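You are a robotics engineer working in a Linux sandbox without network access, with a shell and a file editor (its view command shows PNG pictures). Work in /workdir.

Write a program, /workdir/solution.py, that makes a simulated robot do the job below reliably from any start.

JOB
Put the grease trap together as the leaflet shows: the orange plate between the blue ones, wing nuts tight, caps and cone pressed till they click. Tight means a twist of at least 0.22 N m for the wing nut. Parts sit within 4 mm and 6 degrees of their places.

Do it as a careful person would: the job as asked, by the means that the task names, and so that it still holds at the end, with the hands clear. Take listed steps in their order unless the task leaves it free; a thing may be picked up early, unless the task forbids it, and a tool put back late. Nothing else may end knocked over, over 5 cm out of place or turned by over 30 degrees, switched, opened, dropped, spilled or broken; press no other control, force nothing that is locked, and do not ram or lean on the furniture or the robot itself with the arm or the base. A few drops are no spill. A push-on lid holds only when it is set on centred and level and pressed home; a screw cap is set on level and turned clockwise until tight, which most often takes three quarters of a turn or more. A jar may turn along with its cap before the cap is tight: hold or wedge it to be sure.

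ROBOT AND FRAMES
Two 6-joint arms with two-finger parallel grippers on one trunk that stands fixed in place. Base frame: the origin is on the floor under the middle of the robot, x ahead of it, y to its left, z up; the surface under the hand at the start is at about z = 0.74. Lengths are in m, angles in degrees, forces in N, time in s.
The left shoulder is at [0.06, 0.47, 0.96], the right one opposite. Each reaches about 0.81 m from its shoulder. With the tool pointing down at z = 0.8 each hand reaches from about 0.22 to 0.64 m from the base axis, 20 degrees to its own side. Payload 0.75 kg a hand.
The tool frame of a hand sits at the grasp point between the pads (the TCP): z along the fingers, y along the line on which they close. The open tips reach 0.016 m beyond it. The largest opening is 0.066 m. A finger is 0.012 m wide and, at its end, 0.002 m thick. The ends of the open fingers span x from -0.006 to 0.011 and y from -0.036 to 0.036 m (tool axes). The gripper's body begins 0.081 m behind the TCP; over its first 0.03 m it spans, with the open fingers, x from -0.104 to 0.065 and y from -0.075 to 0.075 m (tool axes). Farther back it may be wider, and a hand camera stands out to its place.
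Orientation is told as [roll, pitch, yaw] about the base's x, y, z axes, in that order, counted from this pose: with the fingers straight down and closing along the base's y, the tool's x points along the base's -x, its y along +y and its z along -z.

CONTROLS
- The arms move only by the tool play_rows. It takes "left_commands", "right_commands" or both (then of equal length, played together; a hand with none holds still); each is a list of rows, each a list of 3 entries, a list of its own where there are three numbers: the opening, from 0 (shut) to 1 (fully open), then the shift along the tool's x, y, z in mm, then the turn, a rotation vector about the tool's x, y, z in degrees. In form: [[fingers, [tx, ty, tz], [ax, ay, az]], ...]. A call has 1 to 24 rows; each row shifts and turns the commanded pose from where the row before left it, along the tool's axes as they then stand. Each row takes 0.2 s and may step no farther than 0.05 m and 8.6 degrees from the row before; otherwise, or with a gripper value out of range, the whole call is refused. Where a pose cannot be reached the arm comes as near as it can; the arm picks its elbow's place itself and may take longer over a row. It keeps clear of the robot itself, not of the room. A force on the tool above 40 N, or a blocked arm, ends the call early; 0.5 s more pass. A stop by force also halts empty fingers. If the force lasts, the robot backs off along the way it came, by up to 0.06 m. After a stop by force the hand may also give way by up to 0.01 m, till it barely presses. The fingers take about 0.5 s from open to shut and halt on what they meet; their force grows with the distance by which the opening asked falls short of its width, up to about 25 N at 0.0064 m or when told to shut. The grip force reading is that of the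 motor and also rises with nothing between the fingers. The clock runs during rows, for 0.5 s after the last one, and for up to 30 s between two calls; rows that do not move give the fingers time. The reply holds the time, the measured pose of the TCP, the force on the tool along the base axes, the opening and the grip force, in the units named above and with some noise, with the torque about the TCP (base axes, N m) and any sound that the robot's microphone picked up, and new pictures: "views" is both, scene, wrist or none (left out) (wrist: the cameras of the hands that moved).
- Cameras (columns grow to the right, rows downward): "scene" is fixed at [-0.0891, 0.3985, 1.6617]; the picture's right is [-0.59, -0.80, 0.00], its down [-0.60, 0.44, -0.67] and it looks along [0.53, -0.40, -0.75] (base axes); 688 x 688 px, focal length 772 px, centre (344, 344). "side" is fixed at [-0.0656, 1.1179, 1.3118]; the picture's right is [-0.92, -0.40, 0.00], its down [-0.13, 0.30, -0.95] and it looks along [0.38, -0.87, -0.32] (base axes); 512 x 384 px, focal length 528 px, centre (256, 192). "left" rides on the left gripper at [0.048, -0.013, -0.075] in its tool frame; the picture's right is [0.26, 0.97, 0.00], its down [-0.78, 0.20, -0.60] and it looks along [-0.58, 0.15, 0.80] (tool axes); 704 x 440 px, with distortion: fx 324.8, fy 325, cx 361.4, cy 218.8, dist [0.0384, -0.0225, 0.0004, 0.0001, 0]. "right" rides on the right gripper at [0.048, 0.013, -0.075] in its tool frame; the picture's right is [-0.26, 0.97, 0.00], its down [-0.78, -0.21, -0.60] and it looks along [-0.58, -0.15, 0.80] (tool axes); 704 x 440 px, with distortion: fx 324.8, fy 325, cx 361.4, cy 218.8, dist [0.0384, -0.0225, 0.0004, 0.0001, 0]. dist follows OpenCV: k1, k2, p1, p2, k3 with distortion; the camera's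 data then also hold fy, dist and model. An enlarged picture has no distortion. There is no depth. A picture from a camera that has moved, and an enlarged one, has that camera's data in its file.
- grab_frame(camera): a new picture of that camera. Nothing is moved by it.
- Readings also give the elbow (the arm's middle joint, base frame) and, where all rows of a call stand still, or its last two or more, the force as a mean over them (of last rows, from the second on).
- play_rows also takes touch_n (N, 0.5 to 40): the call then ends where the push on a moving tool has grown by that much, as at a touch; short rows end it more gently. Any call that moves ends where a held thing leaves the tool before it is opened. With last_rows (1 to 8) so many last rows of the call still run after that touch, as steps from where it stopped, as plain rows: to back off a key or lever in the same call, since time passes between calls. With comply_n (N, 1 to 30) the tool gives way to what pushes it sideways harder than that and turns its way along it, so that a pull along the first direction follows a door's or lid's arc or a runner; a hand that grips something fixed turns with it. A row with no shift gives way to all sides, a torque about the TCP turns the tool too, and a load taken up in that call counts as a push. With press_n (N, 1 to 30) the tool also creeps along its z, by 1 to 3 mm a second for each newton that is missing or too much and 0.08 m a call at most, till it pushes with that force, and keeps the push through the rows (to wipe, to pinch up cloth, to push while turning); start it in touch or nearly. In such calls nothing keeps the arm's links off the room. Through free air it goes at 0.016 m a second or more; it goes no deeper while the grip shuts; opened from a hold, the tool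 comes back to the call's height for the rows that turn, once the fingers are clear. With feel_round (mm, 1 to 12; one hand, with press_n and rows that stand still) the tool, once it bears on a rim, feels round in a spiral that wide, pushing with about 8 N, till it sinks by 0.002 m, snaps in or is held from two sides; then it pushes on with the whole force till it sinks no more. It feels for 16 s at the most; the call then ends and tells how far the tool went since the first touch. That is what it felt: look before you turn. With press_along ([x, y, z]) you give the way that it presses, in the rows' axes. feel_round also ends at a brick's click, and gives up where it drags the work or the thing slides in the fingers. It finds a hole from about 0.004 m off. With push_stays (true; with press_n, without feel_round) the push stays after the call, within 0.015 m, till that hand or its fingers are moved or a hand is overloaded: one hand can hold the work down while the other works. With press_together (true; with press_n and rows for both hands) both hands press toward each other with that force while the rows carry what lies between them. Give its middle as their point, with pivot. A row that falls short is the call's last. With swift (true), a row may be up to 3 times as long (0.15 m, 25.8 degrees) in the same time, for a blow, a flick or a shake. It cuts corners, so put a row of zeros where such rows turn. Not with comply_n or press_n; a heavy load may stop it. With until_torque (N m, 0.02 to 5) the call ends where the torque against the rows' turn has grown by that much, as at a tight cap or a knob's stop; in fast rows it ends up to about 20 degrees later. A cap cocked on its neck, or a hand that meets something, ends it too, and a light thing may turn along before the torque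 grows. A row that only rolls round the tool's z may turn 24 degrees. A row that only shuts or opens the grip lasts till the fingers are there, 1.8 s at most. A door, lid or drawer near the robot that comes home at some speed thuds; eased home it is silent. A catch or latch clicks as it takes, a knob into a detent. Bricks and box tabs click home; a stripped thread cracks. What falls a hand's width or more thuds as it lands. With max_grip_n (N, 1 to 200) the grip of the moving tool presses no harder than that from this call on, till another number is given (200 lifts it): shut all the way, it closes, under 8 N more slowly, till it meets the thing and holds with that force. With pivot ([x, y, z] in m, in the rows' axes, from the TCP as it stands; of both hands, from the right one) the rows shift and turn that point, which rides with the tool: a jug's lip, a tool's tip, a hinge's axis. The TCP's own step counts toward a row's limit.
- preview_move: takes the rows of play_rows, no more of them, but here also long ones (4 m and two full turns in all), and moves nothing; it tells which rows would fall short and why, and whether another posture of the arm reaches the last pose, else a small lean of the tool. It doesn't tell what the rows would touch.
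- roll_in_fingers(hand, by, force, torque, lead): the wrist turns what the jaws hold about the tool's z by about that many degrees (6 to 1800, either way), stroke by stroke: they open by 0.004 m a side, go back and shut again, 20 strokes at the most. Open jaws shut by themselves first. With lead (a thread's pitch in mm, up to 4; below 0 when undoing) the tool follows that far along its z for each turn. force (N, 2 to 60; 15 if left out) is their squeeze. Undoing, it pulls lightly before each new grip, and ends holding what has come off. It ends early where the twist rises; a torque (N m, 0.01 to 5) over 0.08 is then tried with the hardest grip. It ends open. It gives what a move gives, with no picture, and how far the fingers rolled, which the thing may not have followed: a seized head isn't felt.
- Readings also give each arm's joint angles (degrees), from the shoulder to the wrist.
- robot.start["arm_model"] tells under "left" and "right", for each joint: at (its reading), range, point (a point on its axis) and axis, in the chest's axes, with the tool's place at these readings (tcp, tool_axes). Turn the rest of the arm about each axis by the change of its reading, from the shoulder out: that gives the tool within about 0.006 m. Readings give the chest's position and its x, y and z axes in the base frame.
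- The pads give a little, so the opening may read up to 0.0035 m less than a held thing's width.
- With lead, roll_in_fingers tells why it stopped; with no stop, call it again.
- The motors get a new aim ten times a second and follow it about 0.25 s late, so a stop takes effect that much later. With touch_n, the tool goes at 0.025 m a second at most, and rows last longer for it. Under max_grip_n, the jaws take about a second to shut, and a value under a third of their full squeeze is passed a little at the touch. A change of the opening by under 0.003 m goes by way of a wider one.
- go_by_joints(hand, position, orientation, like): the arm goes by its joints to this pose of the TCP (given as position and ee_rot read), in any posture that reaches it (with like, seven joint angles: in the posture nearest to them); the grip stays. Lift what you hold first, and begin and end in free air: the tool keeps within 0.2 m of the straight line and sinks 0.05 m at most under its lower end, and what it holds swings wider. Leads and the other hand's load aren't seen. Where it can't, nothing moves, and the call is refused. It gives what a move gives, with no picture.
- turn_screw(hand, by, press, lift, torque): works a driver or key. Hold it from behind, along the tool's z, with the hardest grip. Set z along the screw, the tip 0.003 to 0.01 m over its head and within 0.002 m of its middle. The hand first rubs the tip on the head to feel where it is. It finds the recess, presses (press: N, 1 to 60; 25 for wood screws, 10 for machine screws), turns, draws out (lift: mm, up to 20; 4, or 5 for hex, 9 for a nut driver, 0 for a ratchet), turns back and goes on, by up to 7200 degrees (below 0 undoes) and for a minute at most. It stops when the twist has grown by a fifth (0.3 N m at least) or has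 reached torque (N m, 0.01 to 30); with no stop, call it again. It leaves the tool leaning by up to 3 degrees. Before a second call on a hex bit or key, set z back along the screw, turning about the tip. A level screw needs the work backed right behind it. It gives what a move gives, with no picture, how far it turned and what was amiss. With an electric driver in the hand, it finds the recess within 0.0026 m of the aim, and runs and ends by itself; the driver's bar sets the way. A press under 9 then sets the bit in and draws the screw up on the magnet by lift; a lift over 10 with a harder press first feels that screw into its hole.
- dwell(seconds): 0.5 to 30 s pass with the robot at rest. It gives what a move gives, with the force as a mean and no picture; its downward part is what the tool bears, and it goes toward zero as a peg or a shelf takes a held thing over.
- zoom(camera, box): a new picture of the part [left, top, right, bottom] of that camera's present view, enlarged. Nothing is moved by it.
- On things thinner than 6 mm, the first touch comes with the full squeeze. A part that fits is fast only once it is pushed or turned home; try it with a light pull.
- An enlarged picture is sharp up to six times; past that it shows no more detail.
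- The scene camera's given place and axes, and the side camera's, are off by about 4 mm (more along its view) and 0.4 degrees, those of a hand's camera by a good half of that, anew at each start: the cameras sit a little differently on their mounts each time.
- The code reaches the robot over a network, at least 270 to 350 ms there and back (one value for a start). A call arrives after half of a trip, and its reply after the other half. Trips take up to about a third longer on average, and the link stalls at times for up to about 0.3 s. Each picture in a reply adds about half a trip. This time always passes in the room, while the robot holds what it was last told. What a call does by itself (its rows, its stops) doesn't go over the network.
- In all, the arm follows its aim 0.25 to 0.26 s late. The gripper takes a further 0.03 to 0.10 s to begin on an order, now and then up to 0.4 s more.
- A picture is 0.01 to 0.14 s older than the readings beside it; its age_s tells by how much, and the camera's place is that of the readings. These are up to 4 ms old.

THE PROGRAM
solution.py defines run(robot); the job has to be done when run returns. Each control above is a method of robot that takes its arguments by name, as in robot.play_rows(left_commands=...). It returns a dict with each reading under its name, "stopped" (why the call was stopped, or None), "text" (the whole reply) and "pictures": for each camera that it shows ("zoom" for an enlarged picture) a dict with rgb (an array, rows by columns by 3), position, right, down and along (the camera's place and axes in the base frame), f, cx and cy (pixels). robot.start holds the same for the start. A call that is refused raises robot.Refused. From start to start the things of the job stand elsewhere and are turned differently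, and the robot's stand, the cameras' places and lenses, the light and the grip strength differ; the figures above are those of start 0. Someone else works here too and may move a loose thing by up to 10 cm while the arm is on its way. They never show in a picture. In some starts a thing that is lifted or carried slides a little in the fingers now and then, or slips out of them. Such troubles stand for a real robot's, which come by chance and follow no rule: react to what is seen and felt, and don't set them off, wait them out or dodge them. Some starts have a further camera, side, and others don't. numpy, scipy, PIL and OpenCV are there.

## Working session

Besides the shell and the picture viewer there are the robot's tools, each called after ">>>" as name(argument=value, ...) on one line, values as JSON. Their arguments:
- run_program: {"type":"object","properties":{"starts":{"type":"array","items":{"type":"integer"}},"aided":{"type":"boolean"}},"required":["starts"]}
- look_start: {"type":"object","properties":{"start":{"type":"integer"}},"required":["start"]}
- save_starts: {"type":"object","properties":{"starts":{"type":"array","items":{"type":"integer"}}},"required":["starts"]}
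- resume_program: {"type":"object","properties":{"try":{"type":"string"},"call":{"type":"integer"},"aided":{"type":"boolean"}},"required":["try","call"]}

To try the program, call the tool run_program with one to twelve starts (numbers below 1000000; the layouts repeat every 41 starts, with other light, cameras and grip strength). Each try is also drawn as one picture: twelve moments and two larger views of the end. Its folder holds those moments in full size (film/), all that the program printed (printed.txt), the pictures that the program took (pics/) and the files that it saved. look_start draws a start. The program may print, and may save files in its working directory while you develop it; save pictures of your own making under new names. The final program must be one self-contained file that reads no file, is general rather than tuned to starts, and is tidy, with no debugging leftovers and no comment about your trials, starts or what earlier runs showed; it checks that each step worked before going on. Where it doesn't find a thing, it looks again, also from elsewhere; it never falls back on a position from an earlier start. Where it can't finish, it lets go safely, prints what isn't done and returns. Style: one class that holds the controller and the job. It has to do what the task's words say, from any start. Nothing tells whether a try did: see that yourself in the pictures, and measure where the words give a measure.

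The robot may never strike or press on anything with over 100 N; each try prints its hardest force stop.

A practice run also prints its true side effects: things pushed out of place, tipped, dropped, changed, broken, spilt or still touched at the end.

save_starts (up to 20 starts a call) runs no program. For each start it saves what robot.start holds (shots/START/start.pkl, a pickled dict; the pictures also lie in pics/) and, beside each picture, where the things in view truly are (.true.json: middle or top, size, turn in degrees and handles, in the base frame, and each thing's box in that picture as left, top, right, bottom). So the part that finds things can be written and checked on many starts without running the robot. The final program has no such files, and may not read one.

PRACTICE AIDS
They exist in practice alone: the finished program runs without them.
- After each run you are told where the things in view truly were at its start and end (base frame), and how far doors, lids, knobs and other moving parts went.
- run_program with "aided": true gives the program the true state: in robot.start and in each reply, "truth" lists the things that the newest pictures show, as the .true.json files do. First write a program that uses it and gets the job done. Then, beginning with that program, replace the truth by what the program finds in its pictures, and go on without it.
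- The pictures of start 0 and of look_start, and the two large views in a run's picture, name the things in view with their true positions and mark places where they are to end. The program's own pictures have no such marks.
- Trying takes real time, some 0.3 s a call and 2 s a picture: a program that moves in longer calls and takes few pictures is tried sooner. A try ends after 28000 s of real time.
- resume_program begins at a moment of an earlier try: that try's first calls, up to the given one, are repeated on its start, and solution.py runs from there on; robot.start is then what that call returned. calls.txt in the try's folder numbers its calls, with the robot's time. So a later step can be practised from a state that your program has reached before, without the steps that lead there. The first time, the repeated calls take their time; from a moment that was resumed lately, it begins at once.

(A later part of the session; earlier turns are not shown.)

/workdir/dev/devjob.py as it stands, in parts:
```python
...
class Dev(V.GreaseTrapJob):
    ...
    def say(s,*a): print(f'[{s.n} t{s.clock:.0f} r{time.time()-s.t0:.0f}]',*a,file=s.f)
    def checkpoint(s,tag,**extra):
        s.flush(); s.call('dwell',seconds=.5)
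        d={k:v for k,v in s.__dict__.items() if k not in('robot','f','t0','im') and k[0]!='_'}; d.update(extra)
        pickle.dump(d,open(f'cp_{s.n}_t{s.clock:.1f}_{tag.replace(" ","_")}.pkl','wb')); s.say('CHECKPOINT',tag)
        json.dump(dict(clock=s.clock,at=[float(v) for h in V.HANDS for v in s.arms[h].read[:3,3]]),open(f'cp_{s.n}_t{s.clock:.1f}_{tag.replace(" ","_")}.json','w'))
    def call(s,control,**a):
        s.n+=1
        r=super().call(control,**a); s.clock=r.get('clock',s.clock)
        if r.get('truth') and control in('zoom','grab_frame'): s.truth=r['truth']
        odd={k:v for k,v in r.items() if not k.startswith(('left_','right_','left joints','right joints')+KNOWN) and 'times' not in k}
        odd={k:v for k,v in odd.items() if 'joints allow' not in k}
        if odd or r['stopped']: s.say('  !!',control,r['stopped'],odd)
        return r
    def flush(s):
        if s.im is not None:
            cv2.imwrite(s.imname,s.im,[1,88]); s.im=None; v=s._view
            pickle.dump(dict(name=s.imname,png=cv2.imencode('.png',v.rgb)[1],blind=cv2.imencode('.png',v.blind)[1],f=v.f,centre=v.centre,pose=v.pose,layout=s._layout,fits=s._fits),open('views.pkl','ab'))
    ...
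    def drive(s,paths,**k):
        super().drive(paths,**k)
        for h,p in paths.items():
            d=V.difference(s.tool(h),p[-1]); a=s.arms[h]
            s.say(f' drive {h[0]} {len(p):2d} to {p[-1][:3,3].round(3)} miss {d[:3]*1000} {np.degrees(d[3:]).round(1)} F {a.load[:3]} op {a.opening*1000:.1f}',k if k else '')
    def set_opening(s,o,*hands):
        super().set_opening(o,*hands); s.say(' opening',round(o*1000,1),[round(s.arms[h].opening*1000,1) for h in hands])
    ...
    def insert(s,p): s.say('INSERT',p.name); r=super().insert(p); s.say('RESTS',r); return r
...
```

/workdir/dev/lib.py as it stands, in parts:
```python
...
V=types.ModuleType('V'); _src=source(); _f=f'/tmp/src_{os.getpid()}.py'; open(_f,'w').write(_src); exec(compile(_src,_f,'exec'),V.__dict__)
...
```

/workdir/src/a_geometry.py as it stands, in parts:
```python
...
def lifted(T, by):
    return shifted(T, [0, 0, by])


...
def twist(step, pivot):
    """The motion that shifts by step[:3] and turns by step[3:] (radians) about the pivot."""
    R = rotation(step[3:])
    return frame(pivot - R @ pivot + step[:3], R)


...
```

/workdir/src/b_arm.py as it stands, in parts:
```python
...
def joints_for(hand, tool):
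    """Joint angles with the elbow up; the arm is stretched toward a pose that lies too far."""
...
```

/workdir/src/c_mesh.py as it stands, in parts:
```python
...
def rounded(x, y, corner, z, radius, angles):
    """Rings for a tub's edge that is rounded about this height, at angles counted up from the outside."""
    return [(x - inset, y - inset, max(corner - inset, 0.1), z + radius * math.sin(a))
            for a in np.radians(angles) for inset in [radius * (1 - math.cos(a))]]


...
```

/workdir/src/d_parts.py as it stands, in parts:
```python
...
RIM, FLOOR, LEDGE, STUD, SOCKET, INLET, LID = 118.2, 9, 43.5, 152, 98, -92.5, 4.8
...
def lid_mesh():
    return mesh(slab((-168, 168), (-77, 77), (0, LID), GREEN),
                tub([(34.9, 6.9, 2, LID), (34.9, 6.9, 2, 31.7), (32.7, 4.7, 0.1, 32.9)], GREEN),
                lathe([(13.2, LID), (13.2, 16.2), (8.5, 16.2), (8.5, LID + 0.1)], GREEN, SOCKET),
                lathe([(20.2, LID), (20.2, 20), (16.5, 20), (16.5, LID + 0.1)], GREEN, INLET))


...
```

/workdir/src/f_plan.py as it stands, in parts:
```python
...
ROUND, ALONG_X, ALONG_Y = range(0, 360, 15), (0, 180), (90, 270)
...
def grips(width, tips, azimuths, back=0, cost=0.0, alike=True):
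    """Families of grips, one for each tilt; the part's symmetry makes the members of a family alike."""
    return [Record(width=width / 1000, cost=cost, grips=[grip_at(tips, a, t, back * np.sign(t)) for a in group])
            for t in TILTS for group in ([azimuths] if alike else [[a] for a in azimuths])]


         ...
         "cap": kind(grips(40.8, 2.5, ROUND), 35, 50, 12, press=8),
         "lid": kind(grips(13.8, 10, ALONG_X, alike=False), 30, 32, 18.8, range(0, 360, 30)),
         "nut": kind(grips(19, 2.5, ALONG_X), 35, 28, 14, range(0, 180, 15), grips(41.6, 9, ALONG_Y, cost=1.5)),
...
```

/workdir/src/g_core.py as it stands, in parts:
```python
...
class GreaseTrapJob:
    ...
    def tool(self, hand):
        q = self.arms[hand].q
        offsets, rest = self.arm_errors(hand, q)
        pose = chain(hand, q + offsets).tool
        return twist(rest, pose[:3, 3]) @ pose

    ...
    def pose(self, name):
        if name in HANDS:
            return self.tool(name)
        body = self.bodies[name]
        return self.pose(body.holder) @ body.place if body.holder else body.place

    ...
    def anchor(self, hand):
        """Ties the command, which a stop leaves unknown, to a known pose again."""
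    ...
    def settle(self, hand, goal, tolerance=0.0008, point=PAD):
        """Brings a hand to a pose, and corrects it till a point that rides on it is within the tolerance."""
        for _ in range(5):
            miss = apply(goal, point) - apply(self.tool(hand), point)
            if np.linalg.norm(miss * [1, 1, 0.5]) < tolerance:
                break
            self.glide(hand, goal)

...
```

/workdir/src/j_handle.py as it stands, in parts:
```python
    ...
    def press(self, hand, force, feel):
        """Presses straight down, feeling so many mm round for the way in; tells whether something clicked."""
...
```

```bash
cd /workdir; cat src/i_find.py src/j_handle.py src/k_job.py; cat dev/devjob.py dev/sol_main.py dev/lib.py
```

```text
    # ------------------------------------------------------------ finding things

    def viewpoints(self):
        """Names one camera after another, once it is ready to show the bench."""
        free = [hand for hand in HANDS if not self.held_by(hand)]
        for hand in free:
            self.park(hand)
        yield from sorted(self.lenses.keys() - set(HANDS))
        for hand in free[::-1]:
            for pose in LOOKOUTS[hand]:
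                self.travel(hand, pose)
                yield hand
            self.park(hand)

    def figures(self, name):
        """The ways in which a thing may stand or lie on the bench, with what rides on it."""
        loads = [{n: body.place for n, body in self.bodies.items() if body.holder == name}]
        if name == "rack" and not self.layout().keys() & set(RACKED) and self.bench is None:
            loads = [dict(zip(np.array(RACKED)[order], RACK_SLOTS)) for order in ([0, 1, 2], [0, 2, 1])]
        for riders in loads:
            shape = joined((shape_of(name), np.eye(4)), *[(shape_of(n), place) for n, place in riders.items()])
            for rest, period in RESTS[name.split()[0]][:None if name in self.fallen else 1]:
                yield Record(shape=shape, rest=rest, period=period, riders=riders)

    def confirm(self, view, camera, name, figure, guess):
        """Enters a thing near a guess if an enlarged picture bears that out."""
        shape, others = figure.shape, [(shape_of(n), pose) for n, pose in self.layout().items()]
        gain = self.gain(camera + " camera", guess[:3, 3])
        root = np.linalg.cholesky(gain @ self.cov @ gain.T + FIND_ERROR ** 2)
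        rough = fit([view], shape, guess, root, others, rounds=2)
        if rough.match < 0.33:
            return False
        close = self.picture(camera, box_round(shape, rough.pose))
        ways = (0, 180) if name in ("tank", "lid") else (0,)
        best = max((fit([close], shape, frame(guess[:3, 3], rz(way) @ guess[:3, :3]), root, others) for way in ways),
                   key=lambda found: found.match)
        if best.match < 0.5 or best.count < 40:
            return False
        level = frame([*best.pose[:2, 3], BENCH], rz(heading(best.pose @ inv(figure.rest)))) @ figure.rest
        self.add(name, level, carried(inv(frame(axes=level[:3, :3])), np.zeros(3)) @ FIND_ERROR)
        for rider, place in figure.riders.items():
            self.add(rider, place, SEAT_ERROR, name)
        self.lost -= {name, *figure.riders}
        for own in (name, *figure.riders):
            self.measure(close, camera, own)
        return True

    def spot(self, view, camera, name):
        """Searches a picture for a lost thing, first round its last place."""
        view = Record(**vars(view) | {"pose": self.pose(camera + " camera"), "blind": view.blind.copy()})
        blot(view, [apply(pose, shape_of(n).points) for n, pose in self.layout().items()], 1)
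        last = self.pose(name)[:2, 3]
        for area in ([last + [[-0.13], [0.13]]] if self.bench is not None else []) + [WORK_AREA]:
            guesses = [(guess.score, guess.pose, figure) for figure in self.figures(name)
                       for guess in search(view, figure.shape, figure.period, area, figure.rest)]
            for _, pose, figure in sorted(guesses, key=lambda g: -g[0])[:3]:
                if self.confirm(view, camera, name, figure, pose):
                    return True
        return False

    def find_lost(self):
        """Looks for all that is lost, from one viewpoint after another."""
        for camera in self.viewpoints():
            view = self.picture(camera)
            for name in self.layout():
                if name in ("tank", "lid", "rack"):
                    self.measure(view, camera, name)
            for name in THINGS:
                if name in self.lost and not self.bodies[name].holder:
                    self.spot(view, camera, name)
            if not self.lost:
                return
        raise Setback("these can't be found: " + ", ".join(sorted(self.lost)))

    def survey(self):
        """Finds the things and the bench's edges."""
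        for hand in HANDS:
            self.picture(hand)
        self.find_lost()
        near = SHOULDER[hand_at(IN_END, self.pose("tank"))]
        if np.subtract(*[np.linalg.norm(self.pose(nut)[:3, 3] - near) for nut in ("nut in", "nut out")]) > 0:
            self.bodies["nut in"], self.bodies["nut out"] = self.bodies["nut out"], self.bodies["nut in"]
        for hand in HANDS:
            self.park(hand)
        view, layout = self.picture("scene"), self.layout()
        points = {name: apply(pose, shape_of(name).points) for name, pose in layout.items()}
        blot(view, points.values(), 3)
        feet = np.vstack([own[own[:, 2] < BENCH + 0.003, :2] for own in points.values()])
        area = np.array([feet.min(0), [points["tank"][:, 0].max(), feet[:, 1].max()]])
        self.bench = np.array([[bench_edge(view, area, 0, -1), bench_edge(view, area, 1, -1)],
                               [area[1, 0], bench_edge(view, area, 1, 1)]])
    # ------------------------------------------------------------ handling parts

    def park(self, hand):
        """Takes an empty hand out of the way and out of the scene camera's view of the bench."""
        arm = self.arms[hand]
        if not arm.parked:
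            arm.grip = 1.0
            self.travel(hand, out_of_view(hand, self.lenses["scene"]))
            arm.parked = True

    def clear_for(self, hand):
        """Parks the other hand; a hand's first outing begins with a look from a safe height to learn its errors."""
        self.park(OTHER[hand])
        if not self.arms[hand].calibrated:
            self.travel(hand, LOOKOUTS[hand][0])
            self.look(hand)
            self.arms[hand].calibrated = True

    def take(self, plan):
        """Picks a part up in the planned grip."""
        name, hand, part = plan.name, plan.hand, kind_of(plan.name)
        self.clear_for(hand)
        expected = self.pose(name)
        clear = self.corners_of(name, 0)[:, 2].max() - apply(expected @ plan.grip, TIPS)[:, 2].min() + 0.007
        self.arms[hand].grip = 1.0
        self.travel(hand, drawn_in(hand, lifted(expected @ plan.grip, clear + 0.028), REACH))
        self.check(hand, name)
        goal = self.pose(name) @ plan.grip
        self.arms[hand].grip = wide_for(plan.width) / WIDEST
        self.settle(hand, lifted(goal, clear), 0.002)
        self.settle(hand, goal, 0.0012)
        self.set_opening(0, hand)
        if not -0.005 < self.arms[hand].opening - plan.width < 0.004:
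            raise Setback(f"the fingers missed the {name}")
        stand = self.bodies[name].holder
        self.hand_over(name, hand)
        if stand:
            self.doubt(stand, JOLT)
        self.bodies[name].place = squared_up(self.bodies[name].place, plan.grip)
        self.doubt(name, carried(inv(self.bodies[name].place) @ frame(PAD), np.zeros(3)) @ GRIP_ERROR)
        self.glide(hand, lifted(self.tool(hand), part.rise), 0.012, rest=2)
        self.look(hand, name)

    def lower(self, hand, goal, depth, step=0.003):
        """Lowers a hand along the upright through a pose, to that depth under it at most, till it bears.

        Returns how high over the pose it came to rest.
        """
        height = aim = self.tool(hand)[2, 3] - goal[2, 3]
        while aim > -depth:
            before, aim = height, max(aim - step, -depth)
            self.drive({hand: [lifted(goal, aim)]}, free=False)
            height = self.tool(hand)[2, 3] - goal[2, 3]
            if height > aim + 0.008 or (before - height < 0.5 * step and self.arms[hand].load[2] > 6.5):
                break
        return height

    def press(self, hand, force, feel):
        """Presses straight down, feeling so many mm round for the way in; tells whether something clicked."""
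        arm = self.arms[hand]
        below = chain(hand, self.readings_for(hand, lifted(self.tool(hand), -0.02))).tool
        way = (inv(arm.read) @ below)[:3, 3]
        reply = self.call("play_rows", **{hand + "_commands": [[arm.grip, [0, 0, 0], [0, 0, 0]]] * 4}, press_n=force,
                          feel_round=feel, press_along=(way / np.linalg.norm(way)).tolist())
        arm.aim, arm.adrift = arm.read, True
        return any(sound in reply.get("heard", "") for sound in ("snap", "click"))

    def let_go(self, plan, holder=None):
        """Eases off, opens the fingers and lifts them clear of the part."""
        name, hand = plan.name, plan.hand
        self.drive({hand: [self.tool(hand)]}, free=False)
        self.hand_over(name, holder)
        self.set_opening(plan.width + 2 * GAP_TO_LEAVE, hand)
        tool = self.tool(hand)
        clear = self.corners_of(name, 0)[:, 2].max() - apply(tool, TIPS)[:, 2].min() + 0.008
        self.glide(hand, lifted(tool, clear), 0.008)
        self.arms[hand].grip = 1.0
        self.travel(hand, drawn_in(hand, lifted(tool, clear + 0.025), REACH))

    def shift(self, plan):
        """Moves a part to another spot on the bench."""
        name, hand = plan.name, plan.hand
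        self.take(plan)
        self.travel(hand, lifted(plan.goal @ inv(self.bodies[name].place), kind_of(name).rise))
        self.look(hand, name)
        goal = plan.goal @ inv(self.bodies[name].place)
        self.glide(hand, lifted(goal, 0.004))
        self.lower(hand, goal, 0.009)
        self.let_go(plan)
        pose = self.pose(name)
        self.add(name, frame([*pose[:2, 3], BENCH], rz(heading(pose))), spread([0.003, 0.003, 0.0003], [0.1, 0.1, 3]))
        self.look(hand, name)

    def haul(self, plan):
        """Draws the tank along its way with both hands, its near edge lifted so that it can't tip."""
        for hand in HANDS:
            if not self.arms[hand].calibrated:
                self.clear_for(hand)
        for hand, hold in plan.holds.items():
            self.arms[hand].grip = 1.0
            self.travel(hand, drawn_in(hand, lifted(self.pose("tank") @ hold, 0.05), REACH))
            self.check(hand, "tank")
            self.arms[hand].grip = wide_for(WALL) / WIDEST
            self.settle(hand, lifted(self.pose("tank") @ hold, 0.022), 0.002)
            self.settle(hand, self.pose("tank") @ hold, 0.0012)
        self.set_opening(0, *HANDS)
        start, holds = self.pose("tank"), {hand: inv(self.pose("tank")) @ self.tool(hand) for hand in HANDS}
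        here, lag, raise_by = start, np.zeros(6), 0.014
        self.drive({hand: [lifted(start @ hold, raise_by * s) for s in eased(4)] for hand, hold in holds.items()}, free=False)
        for goal in plan.way[1:] + plan.way[-1:] * 2:
            before, here = here, twist(lag, goal[:3, 3]) @ goal
            self.drive({hand: [lifted(blend(before, here, s) @ hold, raise_by) for s in np.arange(1, 5) / 4]
                        for hand, hold in holds.items()}, free=False)
            tank = level_pose([self.tool(hand)[:3, 3] for hand in HANDS], [holds[hand][:3, 3] for hand in HANDS])
            lag = np.clip(lag + 0.6 * difference(goal, tank), [-0.03] * 3 + [-0.15] * 3, [0.03] * 3 + [0.15] * 3)
        self.drive({hand: [blend(lifted(here, raise_by), tank, s) @ hold for s in eased(5)] for hand, hold in holds.items()}, free=False)
        self.drive({hand: [self.tool(hand)] for hand in HANDS}, free=False)
        tank = level_pose([self.tool(hand)[:3, 3] for hand in HANDS], [holds[hand][:3, 3] for hand in HANDS])
        self.set_opening(wide_for(WALL), *HANDS)
        self.add("tank", tank, spread([0.004, 0.004, 0.0003], [0.05, 0.05, 2]))
        for hand in HANDS:
            self.glide(hand, lifted(self.tool(hand), 0.045), 0.008)
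            self.set_opening(WIDEST, hand)
            self.look(hand, "tank")

    def close_in(self, hand, goal, point):
        """Comes down onto a pose in short steps, so that the joints' friction acts as it will further down."""
        for height in (0.005, 0.0025, 0):
            self.drive({hand: [lifted(goal, height)]})
        self.settle(hand, goal, 0.0008, point)

    def insert(self, plan):
        """Brings the held part over its seat and lets it down into it."""
        name, hand, part, host = plan.name, plan.hand, kind_of(plan.name), SEATS[plan.name].host

        def goal(height=0.0):
            return lifted(self.pose(host) @ plan.place @ inv(self.bodies[name].place), height)

        def study():
            mouth = lifted(self.pose(host) @ plan.place, part.gate)
            points = np.vstack([self.corners_of(name), box_round(shape_of(name), mouth, 0.04)])
            for camera in ("scene", hand):
                self.look(camera, *dict.fromkeys(("tank", host, name)), marks=(), points=None if camera == hand else points)

        self.travel(hand, goal(part.entry))
        self.look(hand, host, name)
        for _ in range(4):
            foot = self.bodies[name].place[:3, 3]
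            self.settle(hand, goal(part.gate + 0.01), 0.002, foot)
            study()
            self.close_in(hand, goal(part.gate + 0.003), foot)
            if part.press:
                for force in (12, 20):
                    clicked = self.press(hand, force, 4)
                    self.say("PRESS", force, clicked, (self.tool(hand)[:3, 3] - goal()[:3, 3]) * 1000, self.arms[hand].load)
                    if clicked:
                        break
                return (self.tool(hand)[2, 3] - goal()[2, 3])
            if self.lower(hand, goal(part.gate), 0.011) < -0.004:
                break
            study()
        else:
            raise Setback(f"the {name} doesn't go into its place")
        if part.gate > 0.03:
            self.lower(hand, goal(0.004), 0, 0.01)
        return self.lower(hand, goal(), 0.009)
    # ------------------------------------------------------------ the job

    def make_way(self):
        """Moves one part that is in the tank's way or would end up out of reach, or else hauls the tank."""
        layout = self.layout()
        self.way = self.way or plan_haul(layout, self.bench)
        if self.way is None:
            raise Setback("the tank can't be brought within reach")
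        loose = [name for name in SEATS if name not in RACKED and name not in self.seated]
        blocking = [name for name in loose if gap_to({name: layout[name]}, self.way.swept, 0.012) < 0]
        later = without(layout, *blocking) | {"tank": self.way.way[-1]}
        moving = blocking + [name for name in loose if name not in blocking and not can_fit(later, name)]
        for name in moving:
            plan = plan_staging(layout, name, self.bench, without(later, *moving), [self.way.swept])
            if plan:
                return self.shift(plan)
        if blocking:
            raise Setback(f"there is no room for the {blocking[0]}")
        self.haul(self.way)
        self.hauled = True

    def fit_next(self):
        """Fits the part whose turn it is, or first brings it within reach."""
        name, layout = next(name for name in SEATS if name not in self.seated), self.layout()
        plan = plan_fitting(layout, name)
        if plan:
            self.take(plan)
            self.insert(plan)
            self.let_go(plan, SEATS[name].host)
            self.add(name, plan.place, SEAT_ERROR, SEATS[name].host)
            self.doubt("tank", JOLT / 2)
            self.look(plan.hand, name)
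            self.seated.append(name)
            return
        plan = plan_staging(layout, name, self.bench, without(layout, name), [])
        if plan is None:
            raise Setback(f"the {name} can't be taken up")
        self.shift(plan)

    def advance(self):
        if self.lost:
            self.way = None
            self.find_lost()
        elif self.hauled:
            self.fit_next()
        else:
            self.make_way()
from lib import *
KNOWN=('stopped','text','clock','pictures','truth','taken','chest')
class Dev(V.GreaseTrapJob):
    def __init__(s,robot,state=None):
        s.f=open('log.txt','w',buffering=1); s.n=0; s.npic=0; s.t0=time.time(); s.truth=[]; s.im=None; s.clock=0
        if robot.start.get('clock',0)>0:
            here=np.r_[robot.start['left_position'],robot.start['right_position'],robot.start['left_joint angles'],robot.start['right_joint angles']] if 0 else np.r_[robot.start['left_position'],robot.start['right_position']]
            c=[(json.load(open(f)),f[:-5]+'.pkl') for f in sorted(glob.glob('/workdir/runs/*/cp_*.json'))][::-1]
            state=min(c,key=lambda x:round(np.abs(np.array(x[0]['at'])-here).sum()+abs(x[0]['clock']-robot.start['clock'])*.00002,4))[1]
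            s.way,s.hauled=None,False; print('resuming',state)
        if state:
            s.robot=robot; s.__dict__.update(pickle.load(open(state,'rb'))); s.take_readings(robot.start) if 'left_position' in robot.start else None
        else: super().__init__(robot)
    def say(s,*a): print(f'[{s.n} t{s.clock:.0f} r{time.time()-s.t0:.0f}]',*a,file=s.f)
    def checkpoint(s,tag,**extra):
        s.flush(); s.call('dwell',seconds=.5)
        d={k:v for k,v in s.__dict__.items() if k not in('robot','f','t0','im') and k[0]!='_'}; d.update(extra)
        pickle.dump(d,open(f'cp_{s.n}_t{s.clock:.1f}_{tag.replace(" ","_")}.pkl','wb')); s.say('CHECKPOINT',tag)
        json.dump(dict(clock=s.clock,at=[float(v) for h in V.HANDS for v in s.arms[h].read[:3,3]]),open(f'cp_{s.n}_t{s.clock:.1f}_{tag.replace(" ","_")}.json','w'))
    def call(s,control,**a):
        s.n+=1
        r=super().call(control,**a); s.clock=r.get('clock',s.clock)
        if r.get('truth') and control in('zoom','grab_frame'): s.truth=r['truth']
        odd={k:v for k,v in r.items() if not k.startswith(('left_','right_','left joints','right joints')+KNOWN) and 'times' not in k}
        odd={k:v for k,v in odd.items() if 'joints allow' not in k}
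        if odd or r['stopped']: s.say('  !!',control,r['stopped'],odd)
        return r
    def flush(s):
        if s.im is not None:
            cv2.imwrite(s.imname,s.im,[1,88]); s.im=None; v=s._view
            pickle.dump(dict(name=s.imname,png=cv2.imencode('.png',v.rgb)[1],blind=cv2.imencode('.png',v.blind)[1],f=v.f,centre=v.centre,pose=v.pose,layout=s._layout,fits=s._fits),open('views.pkl','ab'))
    def picture(s,camera,points=None):
        s.flush(); s.npic+=1; s.imname=f'v{s.npic:03d}_{camera}.jpg'
        v=super().picture(camera,points); s.im=v.rgb[:,:,::-1].copy()
        e=cv2.morphologyEx(v.blind,cv2.MORPH_GRADIENT,np.ones((2,2),np.uint8))>0; s.im[e]=(255,0,255)
        s.say('picture',s.imname); s._view=v; s._layout=s.layout(); s._fits={}; return v
    def measure(s,view,camera,name,slack=None):
        f=super().measure(view,camera,name,slack)
        if s.im is not None: view.pose=s.pose(camera+' camera'); s._layout=s.layout(); s._fits[name]=f.match
        if f.count>=12:
            t=''
            if name not in V.HANDS:
                P=s.pose(name); sh=V.shape_of(name); c=V.apply(P,(sh.low+sh.high)/2)
                c_=[x for x in s.truth if NAMES.get(x['name'])==name.split()[0]]
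                if c_:
                    x=min(c_,key=lambda x:np.linalg.norm(x['centre']-c)); t=f"| est-true {(c-x['centre'])*1000} yaw {V.wrap(V.heading(P)-x['yaw'],180):.0f} lean {V.lean_of(P):.1f}/{x['tilt']}"
                if s.im is not None:
                    view.pose=s.pose(camera+' camera'); draw(view,sh,P,[(V.shape_of(n),p) for n,p in V.without(s.layout(),name).items()],im=s.im,col=(0,255,255) if f.good else (0,0,255))
            s.say(f'   {name:10s} {"ok " if f.good else "BAD"} m{f.match:.2f} n{f.count} s{f.surprise:.0f} step {f.step[:3]*1000} {np.degrees(f.step[3:])}',t)
        return f
    def drive(s,paths,**k):
        super().drive(paths,**k)
        for h,p in paths.items():
            d=V.difference(s.tool(h),p[-1]); a=s.arms[h]
            s.say(f' drive {h[0]} {len(p):2d} to {p[-1][:3,3].round(3)} miss {d[:3]*1000} {np.degrees(d[3:]).round(1)} F {a.load[:3]} op {a.opening*1000:.1f}',k if k else '')
    def set_opening(s,o,*hands):
        super().set_opening(o,*hands); s.say(' opening',round(o*1000,1),[round(s.arms[h].opening*1000,1) for h in hands])
    def survey_by_truth(s):
        sys.path.insert(0,'/workdir/tmp'); import lays
        t=[x for x in s.robot.start['truth']]; best=min(range(41),key=lambda st:sum(min(np.linalg.norm(np.subtract(x['centre'],y['centre'])) for y in lays.D[st]) for x in t))
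        L=lays.layout(best)
        for n,T in L.items(): s.add(n,T,V.spread([.003,.003,.0003],[.05,.05,1.5]))
        s.lost=set()
        xt,yt=L['tank'][:2,3]; s.bench=np.array([[xt-.29,yt-.70],[xt+.12,yt+.70]])
    def confirm(s,view,camera,name,figure,guess):
        s.say('  confirm',name,camera,guess[:3,3].round(3),round(V.heading(guess)))
        r=super().confirm(view,camera,name,figure,guess); s.say('  ->',r); return r
    def report(s):
        t=[x for x in s.robot.start.get('truth',[])]+list(s.truth)
        for n,P in s.layout().items():
            sh=V.shape_of(n); c=V.apply(P,sh.middle); c_=[x for x in t if NAMES.get(x['name'])==n.split()[0]]
            x=min(c_,key=lambda x:np.linalg.norm(x['centre']-c)) if c_ else None
            s.say(f'REPORT {n:10s}',P[:3,3].round(3),round(V.heading(P)),'' if x is None else f"est-true {(c-x['centre'])*1000} yaw {V.wrap(V.heading(P)-x['yaw']):.0f}")
        s.say('bench',s.bench.round(3).tolist(),'expected',(s.pose('tank')[:2,3]+np.array([[-.29,-.7],[.075,.7]])).round(3).tolist())
    def shift(s,p): s.say('SHIFT',p.name,p.hand,p.goal[:3,3].round(3),'tilt',round(180-V.lean_of(p.goal@p.grip))); super().shift(p)
    def take(s,p): s.say('TAKE',p.name,p.hand,'tilt',round(180-V.lean_of(p.goal@p.grip)),f'cost {p.cost:.1f}'); super().take(p)
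    def haul(s,p): s.checkpoint('haul'); s.say('HAUL',p.way[-1][:3,3]); super().haul(p)
    def insert(s,p): s.say('INSERT',p.name); r=super().insert(p); s.say('RESTS',r); return r
    def find_lost(s): s.say('FIND',s.lost); super().find_lost()
import sys; sys.path.insert(0,'/workdir/dev')
from devjob import *
def run(robot):
    J=Dev(robot)
    try:
        if J.bench is None: J.survey(); J.checkpoint('surveyed')
        bad=0
        while len(J.seated)<5 and bad<3:
            try:
                n=len(J.seated); J.advance()
                if len(J.seated)>n: J.checkpoint(J.seated[-1])
            except V.Setback as e:
                J.say('SETBACK',e); bad+=1
                if not J.lost: break
    finally: J.flush()
import sys,glob,types,pickle,json,time,os
import numpy as np, cv2
sys.path.insert(0,'/workdir/dev')
np.set_printoptions(precision=2,suppress=True,linewidth=170)
def source():
    parts=[open(f).read().strip('\n') for f in sorted(glob.glob('/workdir/src/*.py'))]
    return ''.join(('\n\n' if p[0]==' ' else '\n\n\n')+p for p in parts).lstrip('\n')+'\n'
V=types.ModuleType('V'); _src=source(); _f=f'/tmp/src_{os.getpid()}.py'; open(_f,'w').write(_src); exec(compile(_src,_f,'exec'),V.__dict__)
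NAMES={'grease trap tank':'tank','trap lid':'lid','scrap basket':'basket','baffle plate':'baffle','weir plate':'weir','standpipe':'pipe','pipe cap':'cap','vent cap':'vent','inlet cone':'cone','wing nut':'nut','slotted drying block':'rack'}
def truth(things):
    out=[(NAMES[t['name']],V.frame([*t['centre'][:2],t['foot_top_z'][0]],V.rz(t['yaw']))) for t in things if t['name'] in NAMES and NAMES[t['name']]!='rack']
    out=[(n,T) for k,(n,T) in enumerate(out) if not any(m==n and np.linalg.norm(U[:3,3]-T[:3,3])<.01 for m,U in out[:k])]
    b=[T for n,T in out if n=='baffle']
    if len(b)==2: out.append(('rack',V.shifted(b[0],[0,0,-.008])))
    return out
def draw(view,shape,T,others=(),im=None,col=(0,255,255),scale=1):
    if im is None: im=cv2.resize(view.rgb[:,:,::-1],None,fx=scale,fy=scale,interpolation=cv2.INTER_CUBIC)
    c=V.contour(view,shape,T,others,count=900)
    for p in c.pixel:
        x,y=np.rint((p+.5)*scale-.5).astype(int); im[y,x]=col
        if x+1<im.shape[1]: im[y,x+1]=col
    return im
def montage(ims,cols,out='/workdir/tmp/m.png',W=2000):
    h=max(i.shape[0] for i in ims); w=max(i.shape[1] for i in ims); rows=(len(ims)+cols-1)//cols
    M=np.zeros((rows*h,cols*w,3),np.uint8)
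    for k,i in enumerate(ims):
        r,c=divmod(k,cols); M[r*h:r*h+i.shape[0],c*w:c*w+i.shape[1]]=i
    if M.shape[1]>W: s=W/M.shape[1]; M=cv2.resize(M,None,fx=s,fy=s,interpolation=cv2.INTER_AREA)
    cv2.imwrite(out,M)
def views(run):
    f=open(f'/workdir/runs/{run}/views.pkl','rb'); out=[]
    while True:
        try: d=pickle.load(f)
        except EOFError: return out
        rgb=cv2.imdecode(d['png'],1)
        out.append(V.Record(name=d['name'],rgb=rgb,smooth=cv2.GaussianBlur(rgb.astype(np.float32),(0,0),.8),blind=cv2.imdecode(d['blind'],0),f=d['f'],centre=d['centre'],pose=d['pose'],size=np.array(rgb.shape[1::-1]),layout=d['layout'],fits=d['fits']))
```

```bash
cd /workdir; cat tmp/prof3.py; cat solution.py; ls runs/026_start1; tail -30 runs/026_start1/log.txt
```

```text
import sys; sys.path.insert(0,'/workdir/tmp')
from prof import *
def lid(x,y,h,r,L=4.8,ci=(20.2,20)):
    return V.mesh(V.slab((-168, 168), (-77, 77), (0, L), V.GREEN),
                V.tub([(x,y,r,L)]+V.rounded(x,y,r,h-r,r,(0,30,60,90)), V.GREEN),
                V.lathe([(13.2, L), (13.2, 16.2), (8.5, 16.2), (8.5, L + 0.1)], V.GREEN, V.SOCKET),
                V.lathe([(ci[0], L), ci, (16.5, ci[1]), (16.5, L + 0.1)], V.GREEN, V.INLET))
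import prof
old=prof.allviews
prof.allviews=lambda n,r:[x for x in old(n,r) if x[1].name[:4] in('v085','v086','v087','v088','v089','v090','v093','v096')]
c={'old':V.SHAPES['lid']}|{str(a):lid(*a) for a in((35,8,33,2),(35,8,33,3),(35,8,33,1.5),(35,7.5,33,2),(35,8.5,33,2),(35,8,32,2),(36,8,33,2),(35,7,33,2))}
test('lid',c,['026_start1'],root=V.spread(.002,1))
import sys; sys.path.insert(0,'/workdir/dev')
from devjob import *
def run(robot):
    J=Dev(robot)
    try:
        bad=0
        while len(J.seated)<7 and bad<3:
            try:
                n=len(J.seated); J.advance()
                if len(J.seated)>n: J.checkpoint(J.seated[-1])
            except V.Setback as e:
                J.say('SETBACK',e); bad+=1
                if not J.lost: return
        p=V.plan_fitting(J.layout(),'nut in'); J.take(p)
        name,hand=p.name,p.hand; goal=lambda h:V.lifted(J.pose('tank')@p.place@V.inv(J.bodies[name].place),h)
        J.travel(hand,goal(.028)); J.look(hand,'tank','lid',name,marks=())
        foot=J.bodies[name].place[:3,3]; J.settle(hand,goal(.022),.002,foot); J.look(hand,'tank','lid',name,marks=()); J.look('scene','tank','lid',name,points=J.corners_of(name,.06))
        J.close_in(hand,goal(.017),foot); J.checkpoint('over stud',_p=p)
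        J.press(hand,5,3); J.say('PRESS',(J.tool(hand)[:3,3]-goal(0)[:3,3])*1000,J.arms[hand].load)
        J.look(hand,'tank','lid',name,marks=()); J.look('scene','tank','lid',name,points=J.corners_of(name,.02))
    finally: J.flush()
calls.txt
cp_483_t1007.8_lid.json
cp_483_t1007.8_lid.pkl
cp_505_t1053.0_over_stud.json
cp_505_t1053.0_over_stud.pkl
film
film.png
log.txt
pics
printed.txt
solution.py
v085_right.jpg
v086_right.jpg
v087_right.jpg
v088_scene.jpg
v089_right.jpg
v090_right.jpg
v091_left.jpg
v092_left.jpg
v093_left.jpg
v094_left.jpg
v095_scene.jpg
v096_left.jpg
v097_scene.jpg
views.pkl
[490 t1029 r83]  drive l  3 to [0.43 0.45 0.76] miss [2.95 0.69 1.23] [ 0.  -0.4 -0.2] F [ 0.9 -0.3  4.2] op 32.8 
[491 t1030 r84]  drive l  1 to [0.43 0.45 0.76] miss [-0.15 -0.39  0.06] [-0.3 -0.1  0.3] F [ 3.2  0.5 -0.1] op 32.8 
[492 t1032 r86]  opening 0 [18.0]
[493 t1034 r88]  drive l  5 to [0.43 0.45 0.79] miss [-1.14  0.58 -2.77] [0.1 0.3 0. ] F [-0.4  0.5 -7.1] op 18.0 {'rest': 2}
[494 t1034 r90] picture v092_left.jpg
[494 t1034 r90]    tank       ok  m0.90 n46 s2 step [-1.39  0.28 -2.64] [ 0.23 -0.09 -0.15] | est-true [ 9.11 -6.31  0.66] yaw -1 lean 0.0/0
[494 t1034 r90]    nut in     ok  m0.84 n188 s1 step [0.18 1.   0.29] [ 0.52 -0.51 -0.17] | est-true [10.59 -3.54  0.71] yaw 0 lean 0.5/0
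[496 t1043 r98]  drive l 27 to [0.39 0.17 0.91] miss [-0.59  2.93  0.86] [ 0.2 -0.6 -0.1] F [-6.6  5.9 -0.2] op 18.0 {'rest': 2}
[497 t1043 r100] picture v093_left.jpg
[497 t1043 r100]    lid        ok  m0.71 n169 s7 step [1.3  1.05 0.09] [ 0.2  -0.65  0.71] | est-true [ 8.53 -5.73  0.03] yaw -1 lean 0.5/0
[497 t1043 r101]    nut in     ok  m0.66 n191 s1 step [ 0.   -0.11 -0.24] [-0.06 -0.16 -0.02] | est-true [11.15 -5.2   1.01] yaw 0 lean 0.4/0
[498 t1045 r103]  drive l  1 to [0.39 0.17 0.91] miss [-0.36  0.2   0.08] [-0.1  0.2  0.4] F [-2.3  2.   1.8] op 18.0 
[499 t1045 r105] picture v094_left.jpg
[499 t1045 r105]    lid        ok  m0.72 n160 s1 step [ 0.19  0.18 -0.08] [ 0.16 -0.08  0.19] | est-true [ 8.53 -5.76  0.02] yaw -1 lean 0.5/0
[499 t1045 r105]    nut in     ok  m0.66 n191 s1 step [-0.05  0.1   0.06] [ 0.05 -0.06 -0.17] | est-true [10.89 -4.93  0.69] yaw 0 lean 0.2/0
[500 t1045 r108] picture v095_scene.jpg
[500 t1045 r108]    lid        ok  m0.92 n67 s11 step [0.33 0.27 0.11] [-0.28  0.29  0.48] | est-true [ 8.87 -5.54  0.13] yaw -0 lean 0.2/0
[501 t1048 r109]  drive l  1 to [0.39 0.17 0.91] miss [ 0.64  0.95 -0.69] [0.2 0.1 0.2] F [ 6.  -4.9 -3. ] op 18.0 
[502 t1049 r111]  drive l  1 to [0.39 0.17 0.9 ] miss [0.35 0.25 1.78] [-0.  -0.  -0.1] F [-0.3  0.4  2.4] op 18.0 
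[503 t1050 r112]  drive l  1 to [0.39 0.17 0.9 ] miss [-0.04 -0.74  1.16] [-0.1 -0.1 -0.1] F [0.1 1.6 3. ] op 18.0 
[504 t1052 r114]  drive l  1 to [0.39 0.17 0.9 ] miss [-0.35 -0.34  0.28] [-0.  -0.1 -0.1] F [-1.9  1.2  1.8] op 18.0 
[505 t1053 r115] CHECKPOINT over stud
[506 t1059 r123]   !! play_rows stopped in row 4 (left hand): it sank and bears again, or is held from two sides; the commanded pose is now the measured one {'the left tool went since the first touch': [-0.0012, 0.0026, -0.0056]}
[506 t1059 r123] PRESS [-0.97  1.75  8.32] [-0.9   2.    0.2  -0.1  -0.33 -0.01]
[507 t1059 r125] picture v096_left.jpg
[507 t1059 r125]    lid        ok  m0.72 n119 s2 step [-0.02  0.22  0.56] [0.02 0.11 0.11] | est-true [ 8.86 -5.52  0.15] yaw -0 lean 0.2/0
[507 t1059 r125]    nut in     ok  m0.59 n185 s12 step [ 0.12 -0.   -0.02] [ 0.05  0.08 -0.48] | est-true [10.09 -5.36  0.23] yaw 1 lean 0.7/0
[508 t1059 r129] picture v097_scene.jpg
[508 t1059 r129]    tank       BAD m0.54 n12 s3 step [-0.27 -0.86 -0.01] [-0.08  0.01 -0.03] | est-true [ 9.32 -6.16  0.71] yaw -1 lean 0.0/0
[508 t1059 r129]    lid        ok  m0.89 n44 s2 step [ 0.    0.08 -0.05] [-0.05  0.1   0.13] | est-true [ 8.87 -5.5   0.13] yaw -0 lean 0.2/0
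```

```bash
cd /workdir; python3 - <<'E'
import re
p='src/d_parts.py'; s=open(p).read()
s=s.replace("tub([(34.9, 6.9, 2, LID), (34.9, 6.9, 2, 31.7), (32.7, 4.7, 0.1, 32.9)], GREEN),","tub([(35, 8, 2.5, LID), *rounded(35, 8, 2.5, 30, 2.5, (0, 30, 60, 90))], GREEN),")
open(p,'w').write(s)
p='src/f_plan.py'; s=open(p).read()
s=s.replace('grips(13.8, 10, ALONG_X','grips(16, 10, ALONG_X')
open(p,'w').write(s)
E
cat > solution.py <<'E'
import sys; sys.path.insert(0,'/workdir/dev')
from devjob import *
def run(robot):
    J=Dev(robot); p=J._p; name,hand=p.name,p.hand; arm=J.arms[hand]
    goal=lambda h:V.lifted(J.pose('tank')@p.place@V.inv(J.bodies[name].place),h)
    def tr():
        r=J.call('zoom',camera=hand,box=[200,120,520,320]); 
        J.say('   TRUTH',[(t['name'],t['centre'],t['yaw'],t['tilt']) for t in r.get('truth',[]) if 'nut' in t['name']])
    try:
        J.say('place',J.bodies[name].place[:3,3]*1000,'q',arm.q)
        J.press(hand,5,3); J.say('PRESS',(J.tool(hand)[:3,3]-goal(0)[:3,3])*1000,arm.load)
        J.anchor(hand); tr()
        for stroke in range(3):
            axis=J.pose(name)[:3,3]; start=J.tool(hand); q0=arm.q[5]; n=int((100-q0)/30) if stroke==0 else 6
            for k in range(n):
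                poses=[V.lifted(V.twist(np.r_[0,0,0,0,0,-np.radians(30*k+7.5*j)],axis)@start,-0.002) for j in (1,2,3,4)]
                J.drive({hand:poses},free=False,rest=2); J.say('   q',arm.q,'lag',V.joints_for(hand,arm.aim)-arm.q,'T',arm.load[3:],'dz',(J.tool(hand)[2,3]-start[2,3])*1000)
                if k%3==2: tr()
            J.drive({hand:[J.tool(hand)]},free=False)
            here=J.tool(hand); J.set_opening(.056,hand); tr()
            poses=[V.twist(np.r_[0,0,0,0,0,np.radians(7.5*j)],axis)@here for j in range(1,25)]
            J.drive({hand:poses}); J.settle(hand,poses[-1]); tr(); J.set_opening(0,hand)
        J.checkpoint('three strokes',_p=p)
    finally: J.flush()
E
```

```text
(no output)
```

>>> resume_program(try="026_start1", call=505, aided=true)

```text
start 1: the program ran to its end; ended at 1138 s after 49 calls; force stops 0; side effects: trap nut is still touched; picture: runs/027_start1/film.png
truly, at the start (base frame, m): baffle plate middle [0.657, 0.241, 0.801], turned -90.0 degrees; weir plate middle [0.657, 0.296, 0.801], turned -90.0 degrees; baffle plate middle [0.657, 0.186, 0.801], turned -90.0 degrees; scrap basket middle [0.437, 0.202, 0.774], turned 120.0 degrees; standpipe middle [0.386, 0.011, 0.782], turned 63.0 degrees; trap lid middle [0.474, -0.497, 0.756], turned 102.0 degrees; pipe cap middle [0.391, -0.068, 0.748], turned 117.0 degrees; wing nut middle [0.325, -0.075, 0.752], turned 171.0 degrees; wing nut middle [0.332, -0.25, 0.752], turned -97.0 degrees; inlet cone middle [0.385, -0.154, 0.768], turned 98.0 degrees; vent cap middle [0.402, -0.27, 0.749], turned -143.0 degrees; grease trap tank middle [0.535, -0.05, 0.808], turned -90.0 degrees
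truly, at the end (base frame, m): baffle plate middle [0.378, -0.028, 0.801], turned -90.0 degrees; weir plate middle [0.378, 0.022, 0.801], turned -90.0 degrees; baffle plate middle [0.377, 0.072, 0.801], turned -90.0 degrees; scrap basket middle [0.378, 0.12, 0.818], turned 90.0 degrees; trap lid middle [0.472, -0.493, 0.756], turned 101.0 degrees; pipe cap middle [0.377, -0.071, 0.83], turned -56.0 degrees; wing nut middle [0.377, 0.179, 0.882], turned 63.0 degrees; wing nut middle [0.332, -0.25, 0.752], turned -97.0 degrees; inlet cone middle [0.36, -0.606, 0.768], turned 43.0 degrees; vent cap middle [0.402, -0.27, 0.749], turned -143.0 degrees; grease trap tank middle [0.377, 0.027, 0.808], turned -90.0 degrees; slotted drying block middle [0.657, 0.237, 0.767], turned -89.0 degrees
resuming /workdir/runs/026_start1/cp_505_t1053.0_over_stud.pkl
```

```bash
cd /workdir; cat runs/027_start1/log.txt | cut -c1-220; cat runs/027_start1/printed.txt
```

```text
[505 t1053 r0] place [ 5.13  0.04 19.24] q [-43.46  19.14  95.15   0.06  62.53 -13.77]
[506 t1060 r10]   !! play_rows stopped in row 4 (left hand): it sank and bears again, or is held from two sides; the commanded pose is now the measured one {'the left tool went since the first touch': [-0.0017, 0.0032, -
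[506 t1060 r10] PRESS [-1.85  2.04  9.18] [-2.1   2.   -0.9  -0.08 -0.29  0.01]
[508 t1061 r15]    TRUTH [('wing nut', [0.377, 0.179, 0.883], 140.0, 0), ('wing nut', [0.332, -0.25, 0.752], -97.0, 0)]
[509 t1064 r18]  drive l  4 to [0.39 0.17 0.89] miss [0.35 0.33 1.7 ] [ 0.  -0.2  0.9] F [-7.7  8.3  4.8] op 17.7 {'free': False, 'rest': 2}
[509 t1064 r18]    q [-43.35  19.    97.21  -0.62  59.9   15.43] lag [-0.47 -0.01 -0.55  0.08 -0.13  0.31] T [-0.17 -0.17  0.03] dz -0.30373445709208635
[510 t1066 r22]  drive l  4 to [0.39 0.17 0.89] miss [0.67 0.41 1.73] [ 0.1 -0.4  1.1] F [-5.7  6.8  5.6] op 17.9 {'free': False, 'rest': 2}
[510 t1066 r22]    q [-43.41  19.18  96.92  -1.05  60.58  45.44] lag [-0.43  0.02 -0.58 -0.25 -0.04  0.75] T [-0.16 -0.08  0.07] dz -0.2675131266917097
[511 t1068 r25]  drive l  4 to [0.39 0.17 0.89] miss [0.98 0.63 1.69] [-0.1 -0.2  1. ] F [-6.2  8.2  2.4] op 17.8 {'free': False, 'rest': 2}
[511 t1068 r25]    q [-43.29  19.33  96.7   -1.59  61.43  75.9 ] lag [-0.59  0.02 -0.59  0.06 -0.01  0.39] T [-0.33 -0.22  0.11] dz -0.31010028961475644
[512 t1068 r27]    TRUTH [('wing nut', [0.377, 0.179, 0.883], 51.0, 0), ('wing nut', [0.332, -0.25, 0.752], -97.0, 0)]
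[513 t1069 r28]  drive l  1 to [0.39 0.17 0.89] miss [0.02 0.02 0.01] [ 0.2 -0.1  0.1] F [0.1 1.4 3.1] op 17.8 {'free': False}
[514 t1071 r30]  opening 56.0 [55.7]
[515 t1071 r31]    TRUTH [('wing nut', [0.377, 0.179, 0.883], 51.0, 0), ('wing nut', [0.332, -0.25, 0.752], -97.0, 0)]
[517 t1078 r37]  drive l 24 to [0.39 0.18 0.89] miss [-2.3  -1.28 -2.14] [ 0.6 -0.1 -0.2] F [ 1.  -1.2 -3. ] op 55.7 
[518 t1079 r38]  drive l  1 to [0.39 0.18 0.89] miss [-0.38 -0.24 -1.47] [0.2 0.1 0.3] F [ 0.2  0.4 -4.2] op 55.7 
[519 t1081 r39]  drive l  1 to [0.39 0.18 0.89] miss [ 0.23 -0.34 -0.3 ] [ 0.  -0.2  0.3] F [ 6.1 -7.3 -1.7] op 55.7 
[520 t1081 r40]    TRUTH [('wing nut', [0.377, 0.179, 0.883], 51.0, 0), ('wing nut', [0.332, -0.25, 0.752], -97.0, 0)]
[521 t1083 r42]  opening 0 [17.9]
[522 t1085 r45]  drive l  4 to [0.39 0.18 0.89] miss [-0.33  0.72  1.44] [-0.1  0.4  0.3] F [-10.5   8.8   4.1] op 17.9 {'free': False, 'rest': 2}
[522 t1085 r45]    q [-43.18  19.12  97.19   0.3   60.82 -74.99] lag [-0.01 -0.3  -0.46 -0.01 -0.72  0.45] T [-0.14 -0.13  0.03] dz -0.5550364808653008
[523 t1087 r48]  drive l  4 to [0.39 0.17 0.89] miss [-0.52  1.56  1.48] [-0.1  0.3  0.2] F [-9.2  9.   6.9] op 17.8 {'free': False, 'rest': 2}
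[523 t1087 r48]    q [-43.12  19.16  97.11  -0.09  60.55 -44.73] lag [-0.23 -0.14 -0.72 -0.09 -0.57  0.43] T [0.28 0.09 0.01] dz -0.51860077994903
[524 t1089 r51]  drive l  4 to [0.39 0.17 0.89] miss [-0.13  2.38  1.5 ] [0.2 0.4 0.3] F [-7.7  8.2  5.4] op 17.7 {'free': False, 'rest': 2}
[524 t1089 r51]    q [-43.12  19.47  96.61  -0.53  61.   -14.64] lag [-0.3  -0.24 -0.53 -0.21 -0.8   0.53] T [0.07 0.13 0.1 ] dz -0.5006555200811613
[525 t1089 r53]    TRUTH [('wing nut', [0.377, 0.179, 0.883], -39.0, 0), ('wing nut', [0.332, -0.25, 0.752], -97.0, 0)]
[526 t1092 r57]  drive l  4 to [0.39 0.17 0.89] miss [0.29 3.11 1.32] [0.2 0.3 0.5] F [-9.1 10.3  2. ] op 17.7 {'free': False, 'rest': 2}
[526 t1092 r57]    q [-43.16  19.54  96.55  -0.96  61.14  15.38] lag [-0.38 -0.18 -0.68 -0.28 -0.52  0.59] T [-0.15 -0.23  0.09] dz -0.6838282820690322
[527 t1094 r60]  drive l  4 to [0.39 0.17 0.89] miss [1.66 3.28 1.08] [0.2 0.3 0.3] F [-8.1  8.6  4. ] op 17.7 {'free': False, 'rest': 2}
[527 t1094 r60]    q [-43.21  19.77  96.24  -1.21  61.67  45.62] lag [-0.5  -0.39 -0.4  -0.34 -0.64  0.32] T [ 0.09 -0.12  0.03] dz -0.9193229446140538
[528 t1096 r64]  drive l  4 to [0.38 0.17 0.89] miss [2.17 3.36 1.13] [0.1 0.1 0.5] F [ 6.3 -5.   2.7] op 17.7 {'free': False, 'rest': 2}
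[528 t1096 r64]    q [-43.32  19.57  96.55  -1.22  61.73  75.31] lag [-0.55 -1.22  0.05 -0.24 -0.28  0.49] T [0.21 0.1  0.04] dz -0.8711440021168526
[529 t1096 r66]    TRUTH [('wing nut', [0.377, 0.179, 0.883], -129.0, 0), ('wing nut', [0.332, -0.25, 0.752], -97.0, 0)]
[530 t1098 r69]  drive l  1 to [0.39 0.17 0.89] miss [-0.12  0.18 -0.01] [-0.2  0.1 -0.2] F [-0.3  0.1  0.3] op 17.7 {'free': False}
[531 t1099 r70]  opening 56.0 [56.0]
[532 t1099 r72]    TRUTH [('wing nut', [0.377, 0.179, 0.883], -130.0, 0), ('wing nut', [0.332, -0.25, 0.752], -97.0, 0)]
[534 t1106 r77]  drive l 24 to [0.39 0.17 0.89] miss [1.39 0.28 0.64] [-0.2  0.  -0.3] F [-5.9  6.4 -1. ] op 56.0 
[535 t1107 r78]  drive l  1 to [0.39 0.17 0.89] miss [ 0.    0.09 -0.23] [-0.1  0.2 -0.3] F [ 4.5 -4.8  1. ] op 56.0 
[536 t1107 r80]    TRUTH [('wing nut', [0.377, 0.179, 0.883], -130.0, 0), ('wing nut', [0.332, -0.25, 0.752], -97.0, 0)]
[537 t1109 r81]  opening 0 [18.1]
[538 t1111 r84]  drive l  4 to [0.39 0.17 0.89] miss [-1.5   1.68  1.57] [0.3 0.4 0.8] F [-7.3  6.6  8.5] op 18.1 {'free': False, 'rest': 2}
[538 t1111 r84]    q [-43.89  19.13  97.4    0.87  60.71 -76.57] lag [-0.12 -0.2  -0.19 -0.02 -0.97  0.41] T [ 0.14 -0.03  0.06] dz -0.42553618468599286
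[539 t1114 r88]  drive l  4 to [0.39 0.17 0.89] miss [-2.12  4.06  1.46] [0.7 0.5 0.6] F [-9.7 10.  10.1] op 18.1 {'free': False, 'rest': 2}
[539 t1114 r88]    q [-43.7   19.14  97.4    0.45  60.7  -45.98] lag [-0.28 -0.05 -0.73 -0.19 -1.2   0.17] T [0.27 0.17 0.04] dz -0.5404971977521766
[540 t1116 r91]  drive l  4 to [0.39 0.17 0.89] miss [-1.29  6.62  1.25] [0.8 0.5 1. ] F [-13.9  15.6   9.5] op 18.1 {'free': False, 'rest': 2}
[540 t1116 r91]    q [-43.45  19.19  97.36  -0.06  60.72 -15.9 ] lag [-0.66  0.1  -1.   -0.4  -1.03  0.43] T [ 0.13 -0.12  0.01] dz -0.7480586494447161
[541 t1116 r93]    TRUTH [('wing nut', [0.377, 0.179, 0.882], 140.0, 0), ('wing nut', [0.332, -0.25, 0.752], -97.0, 0)]
[542 t1118 r97]  drive l  4 to [0.39 0.17 0.89] miss [0.74 8.62 1.18] [0.9 0.4 0.9] F [-10.6  12.9   7. ] op 18.1 {'free': False, 'rest': 2}
[542 t1118 r97]    q [-43.18  19.38  97.08  -0.6   61.1   14.7 ] lag [-1.    0.08 -0.98 -0.5  -0.89  0.05] T [ 0.15 -0.14  0.01] dz -0.8179535503358704
[543 t1120 r100]  drive l  4 to [0.39 0.17 0.89] miss [3.15 9.28 1.13] [0.8 0.2 1.4] F [-9.5 14.4  4.3] op 18.1 {'free': False, 'rest': 2}
[543 t1120 r100]    q [-43.05  19.59  96.76  -0.92  61.52  44.46] lag [-1.26 -0.03 -0.83 -0.58 -0.75  0.33] T [-0.07 -0.33  0.02] dz -0.8739565729475318
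[544 t1122 r105]  drive l  4 to [0.38 0.17 0.89] miss [5.51 8.8  1.05] [ 0.5 -0.1  1.5] F [-4.5  7.9  4.6] op 18.1 {'free': False, 'rest': 2}
[544 t1122 r105]    q [-43.02  19.67  96.66  -1.    61.66  74.42] lag [-1.44 -0.13 -0.71 -0.53 -0.28  0.24] T [ 0.14 -0.09 -0.02] dz -0.9464813681934192
[545 t1122 r107]    TRUTH [('wing nut', [0.377, 0.179, 0.882], 51.0, 0), ('wing nut', [0.332, -0.25, 0.752], -97.0, 0)]
[546 t1124 r110]  drive l  1 to [0.39 0.17 0.89] miss [-0.   0.2  0. ] [-0.  0. -0.] F [ 4.3 -4.   3.4] op 18.1 {'free': False}
[547 t1125 r112]  opening 56.0 [55.6]
[548 t1125 r113]    TRUTH [('wing nut', [0.377, 0.179, 0.882], 51.0, 0), ('wing nut', [0.332, -0.25, 0.752], -97.0, 0)]
[550 t1133 r118]  drive l 24 to [0.38 0.17 0.89] miss [-0.87  0.45 -0.49] [ 0.1 -0.1  0. ] F [-5.7  5.7 -0.6] op 55.6 
[551 t1134 r119]  drive l  1 to [0.38 0.17 0.89] miss [-0.56  0.26 -0.41] [ 0.  -0.2  0. ] F [-5.3  5.2 -0.3] op 55.6 
[552 t1134 r121]    TRUTH [('wing nut', [0.377, 0.179, 0.882], 51.0, 0), ('wing nut', [0.332, -0.25, 0.752], -97.0, 0)]
[553 t1136 r123]  opening 0 [4.9]
[554 t1137 r126] CHECKPOINT three strokes
resuming /workdir/runs/026_start1/cp_505_t1053.0_over_stud.pkl
```

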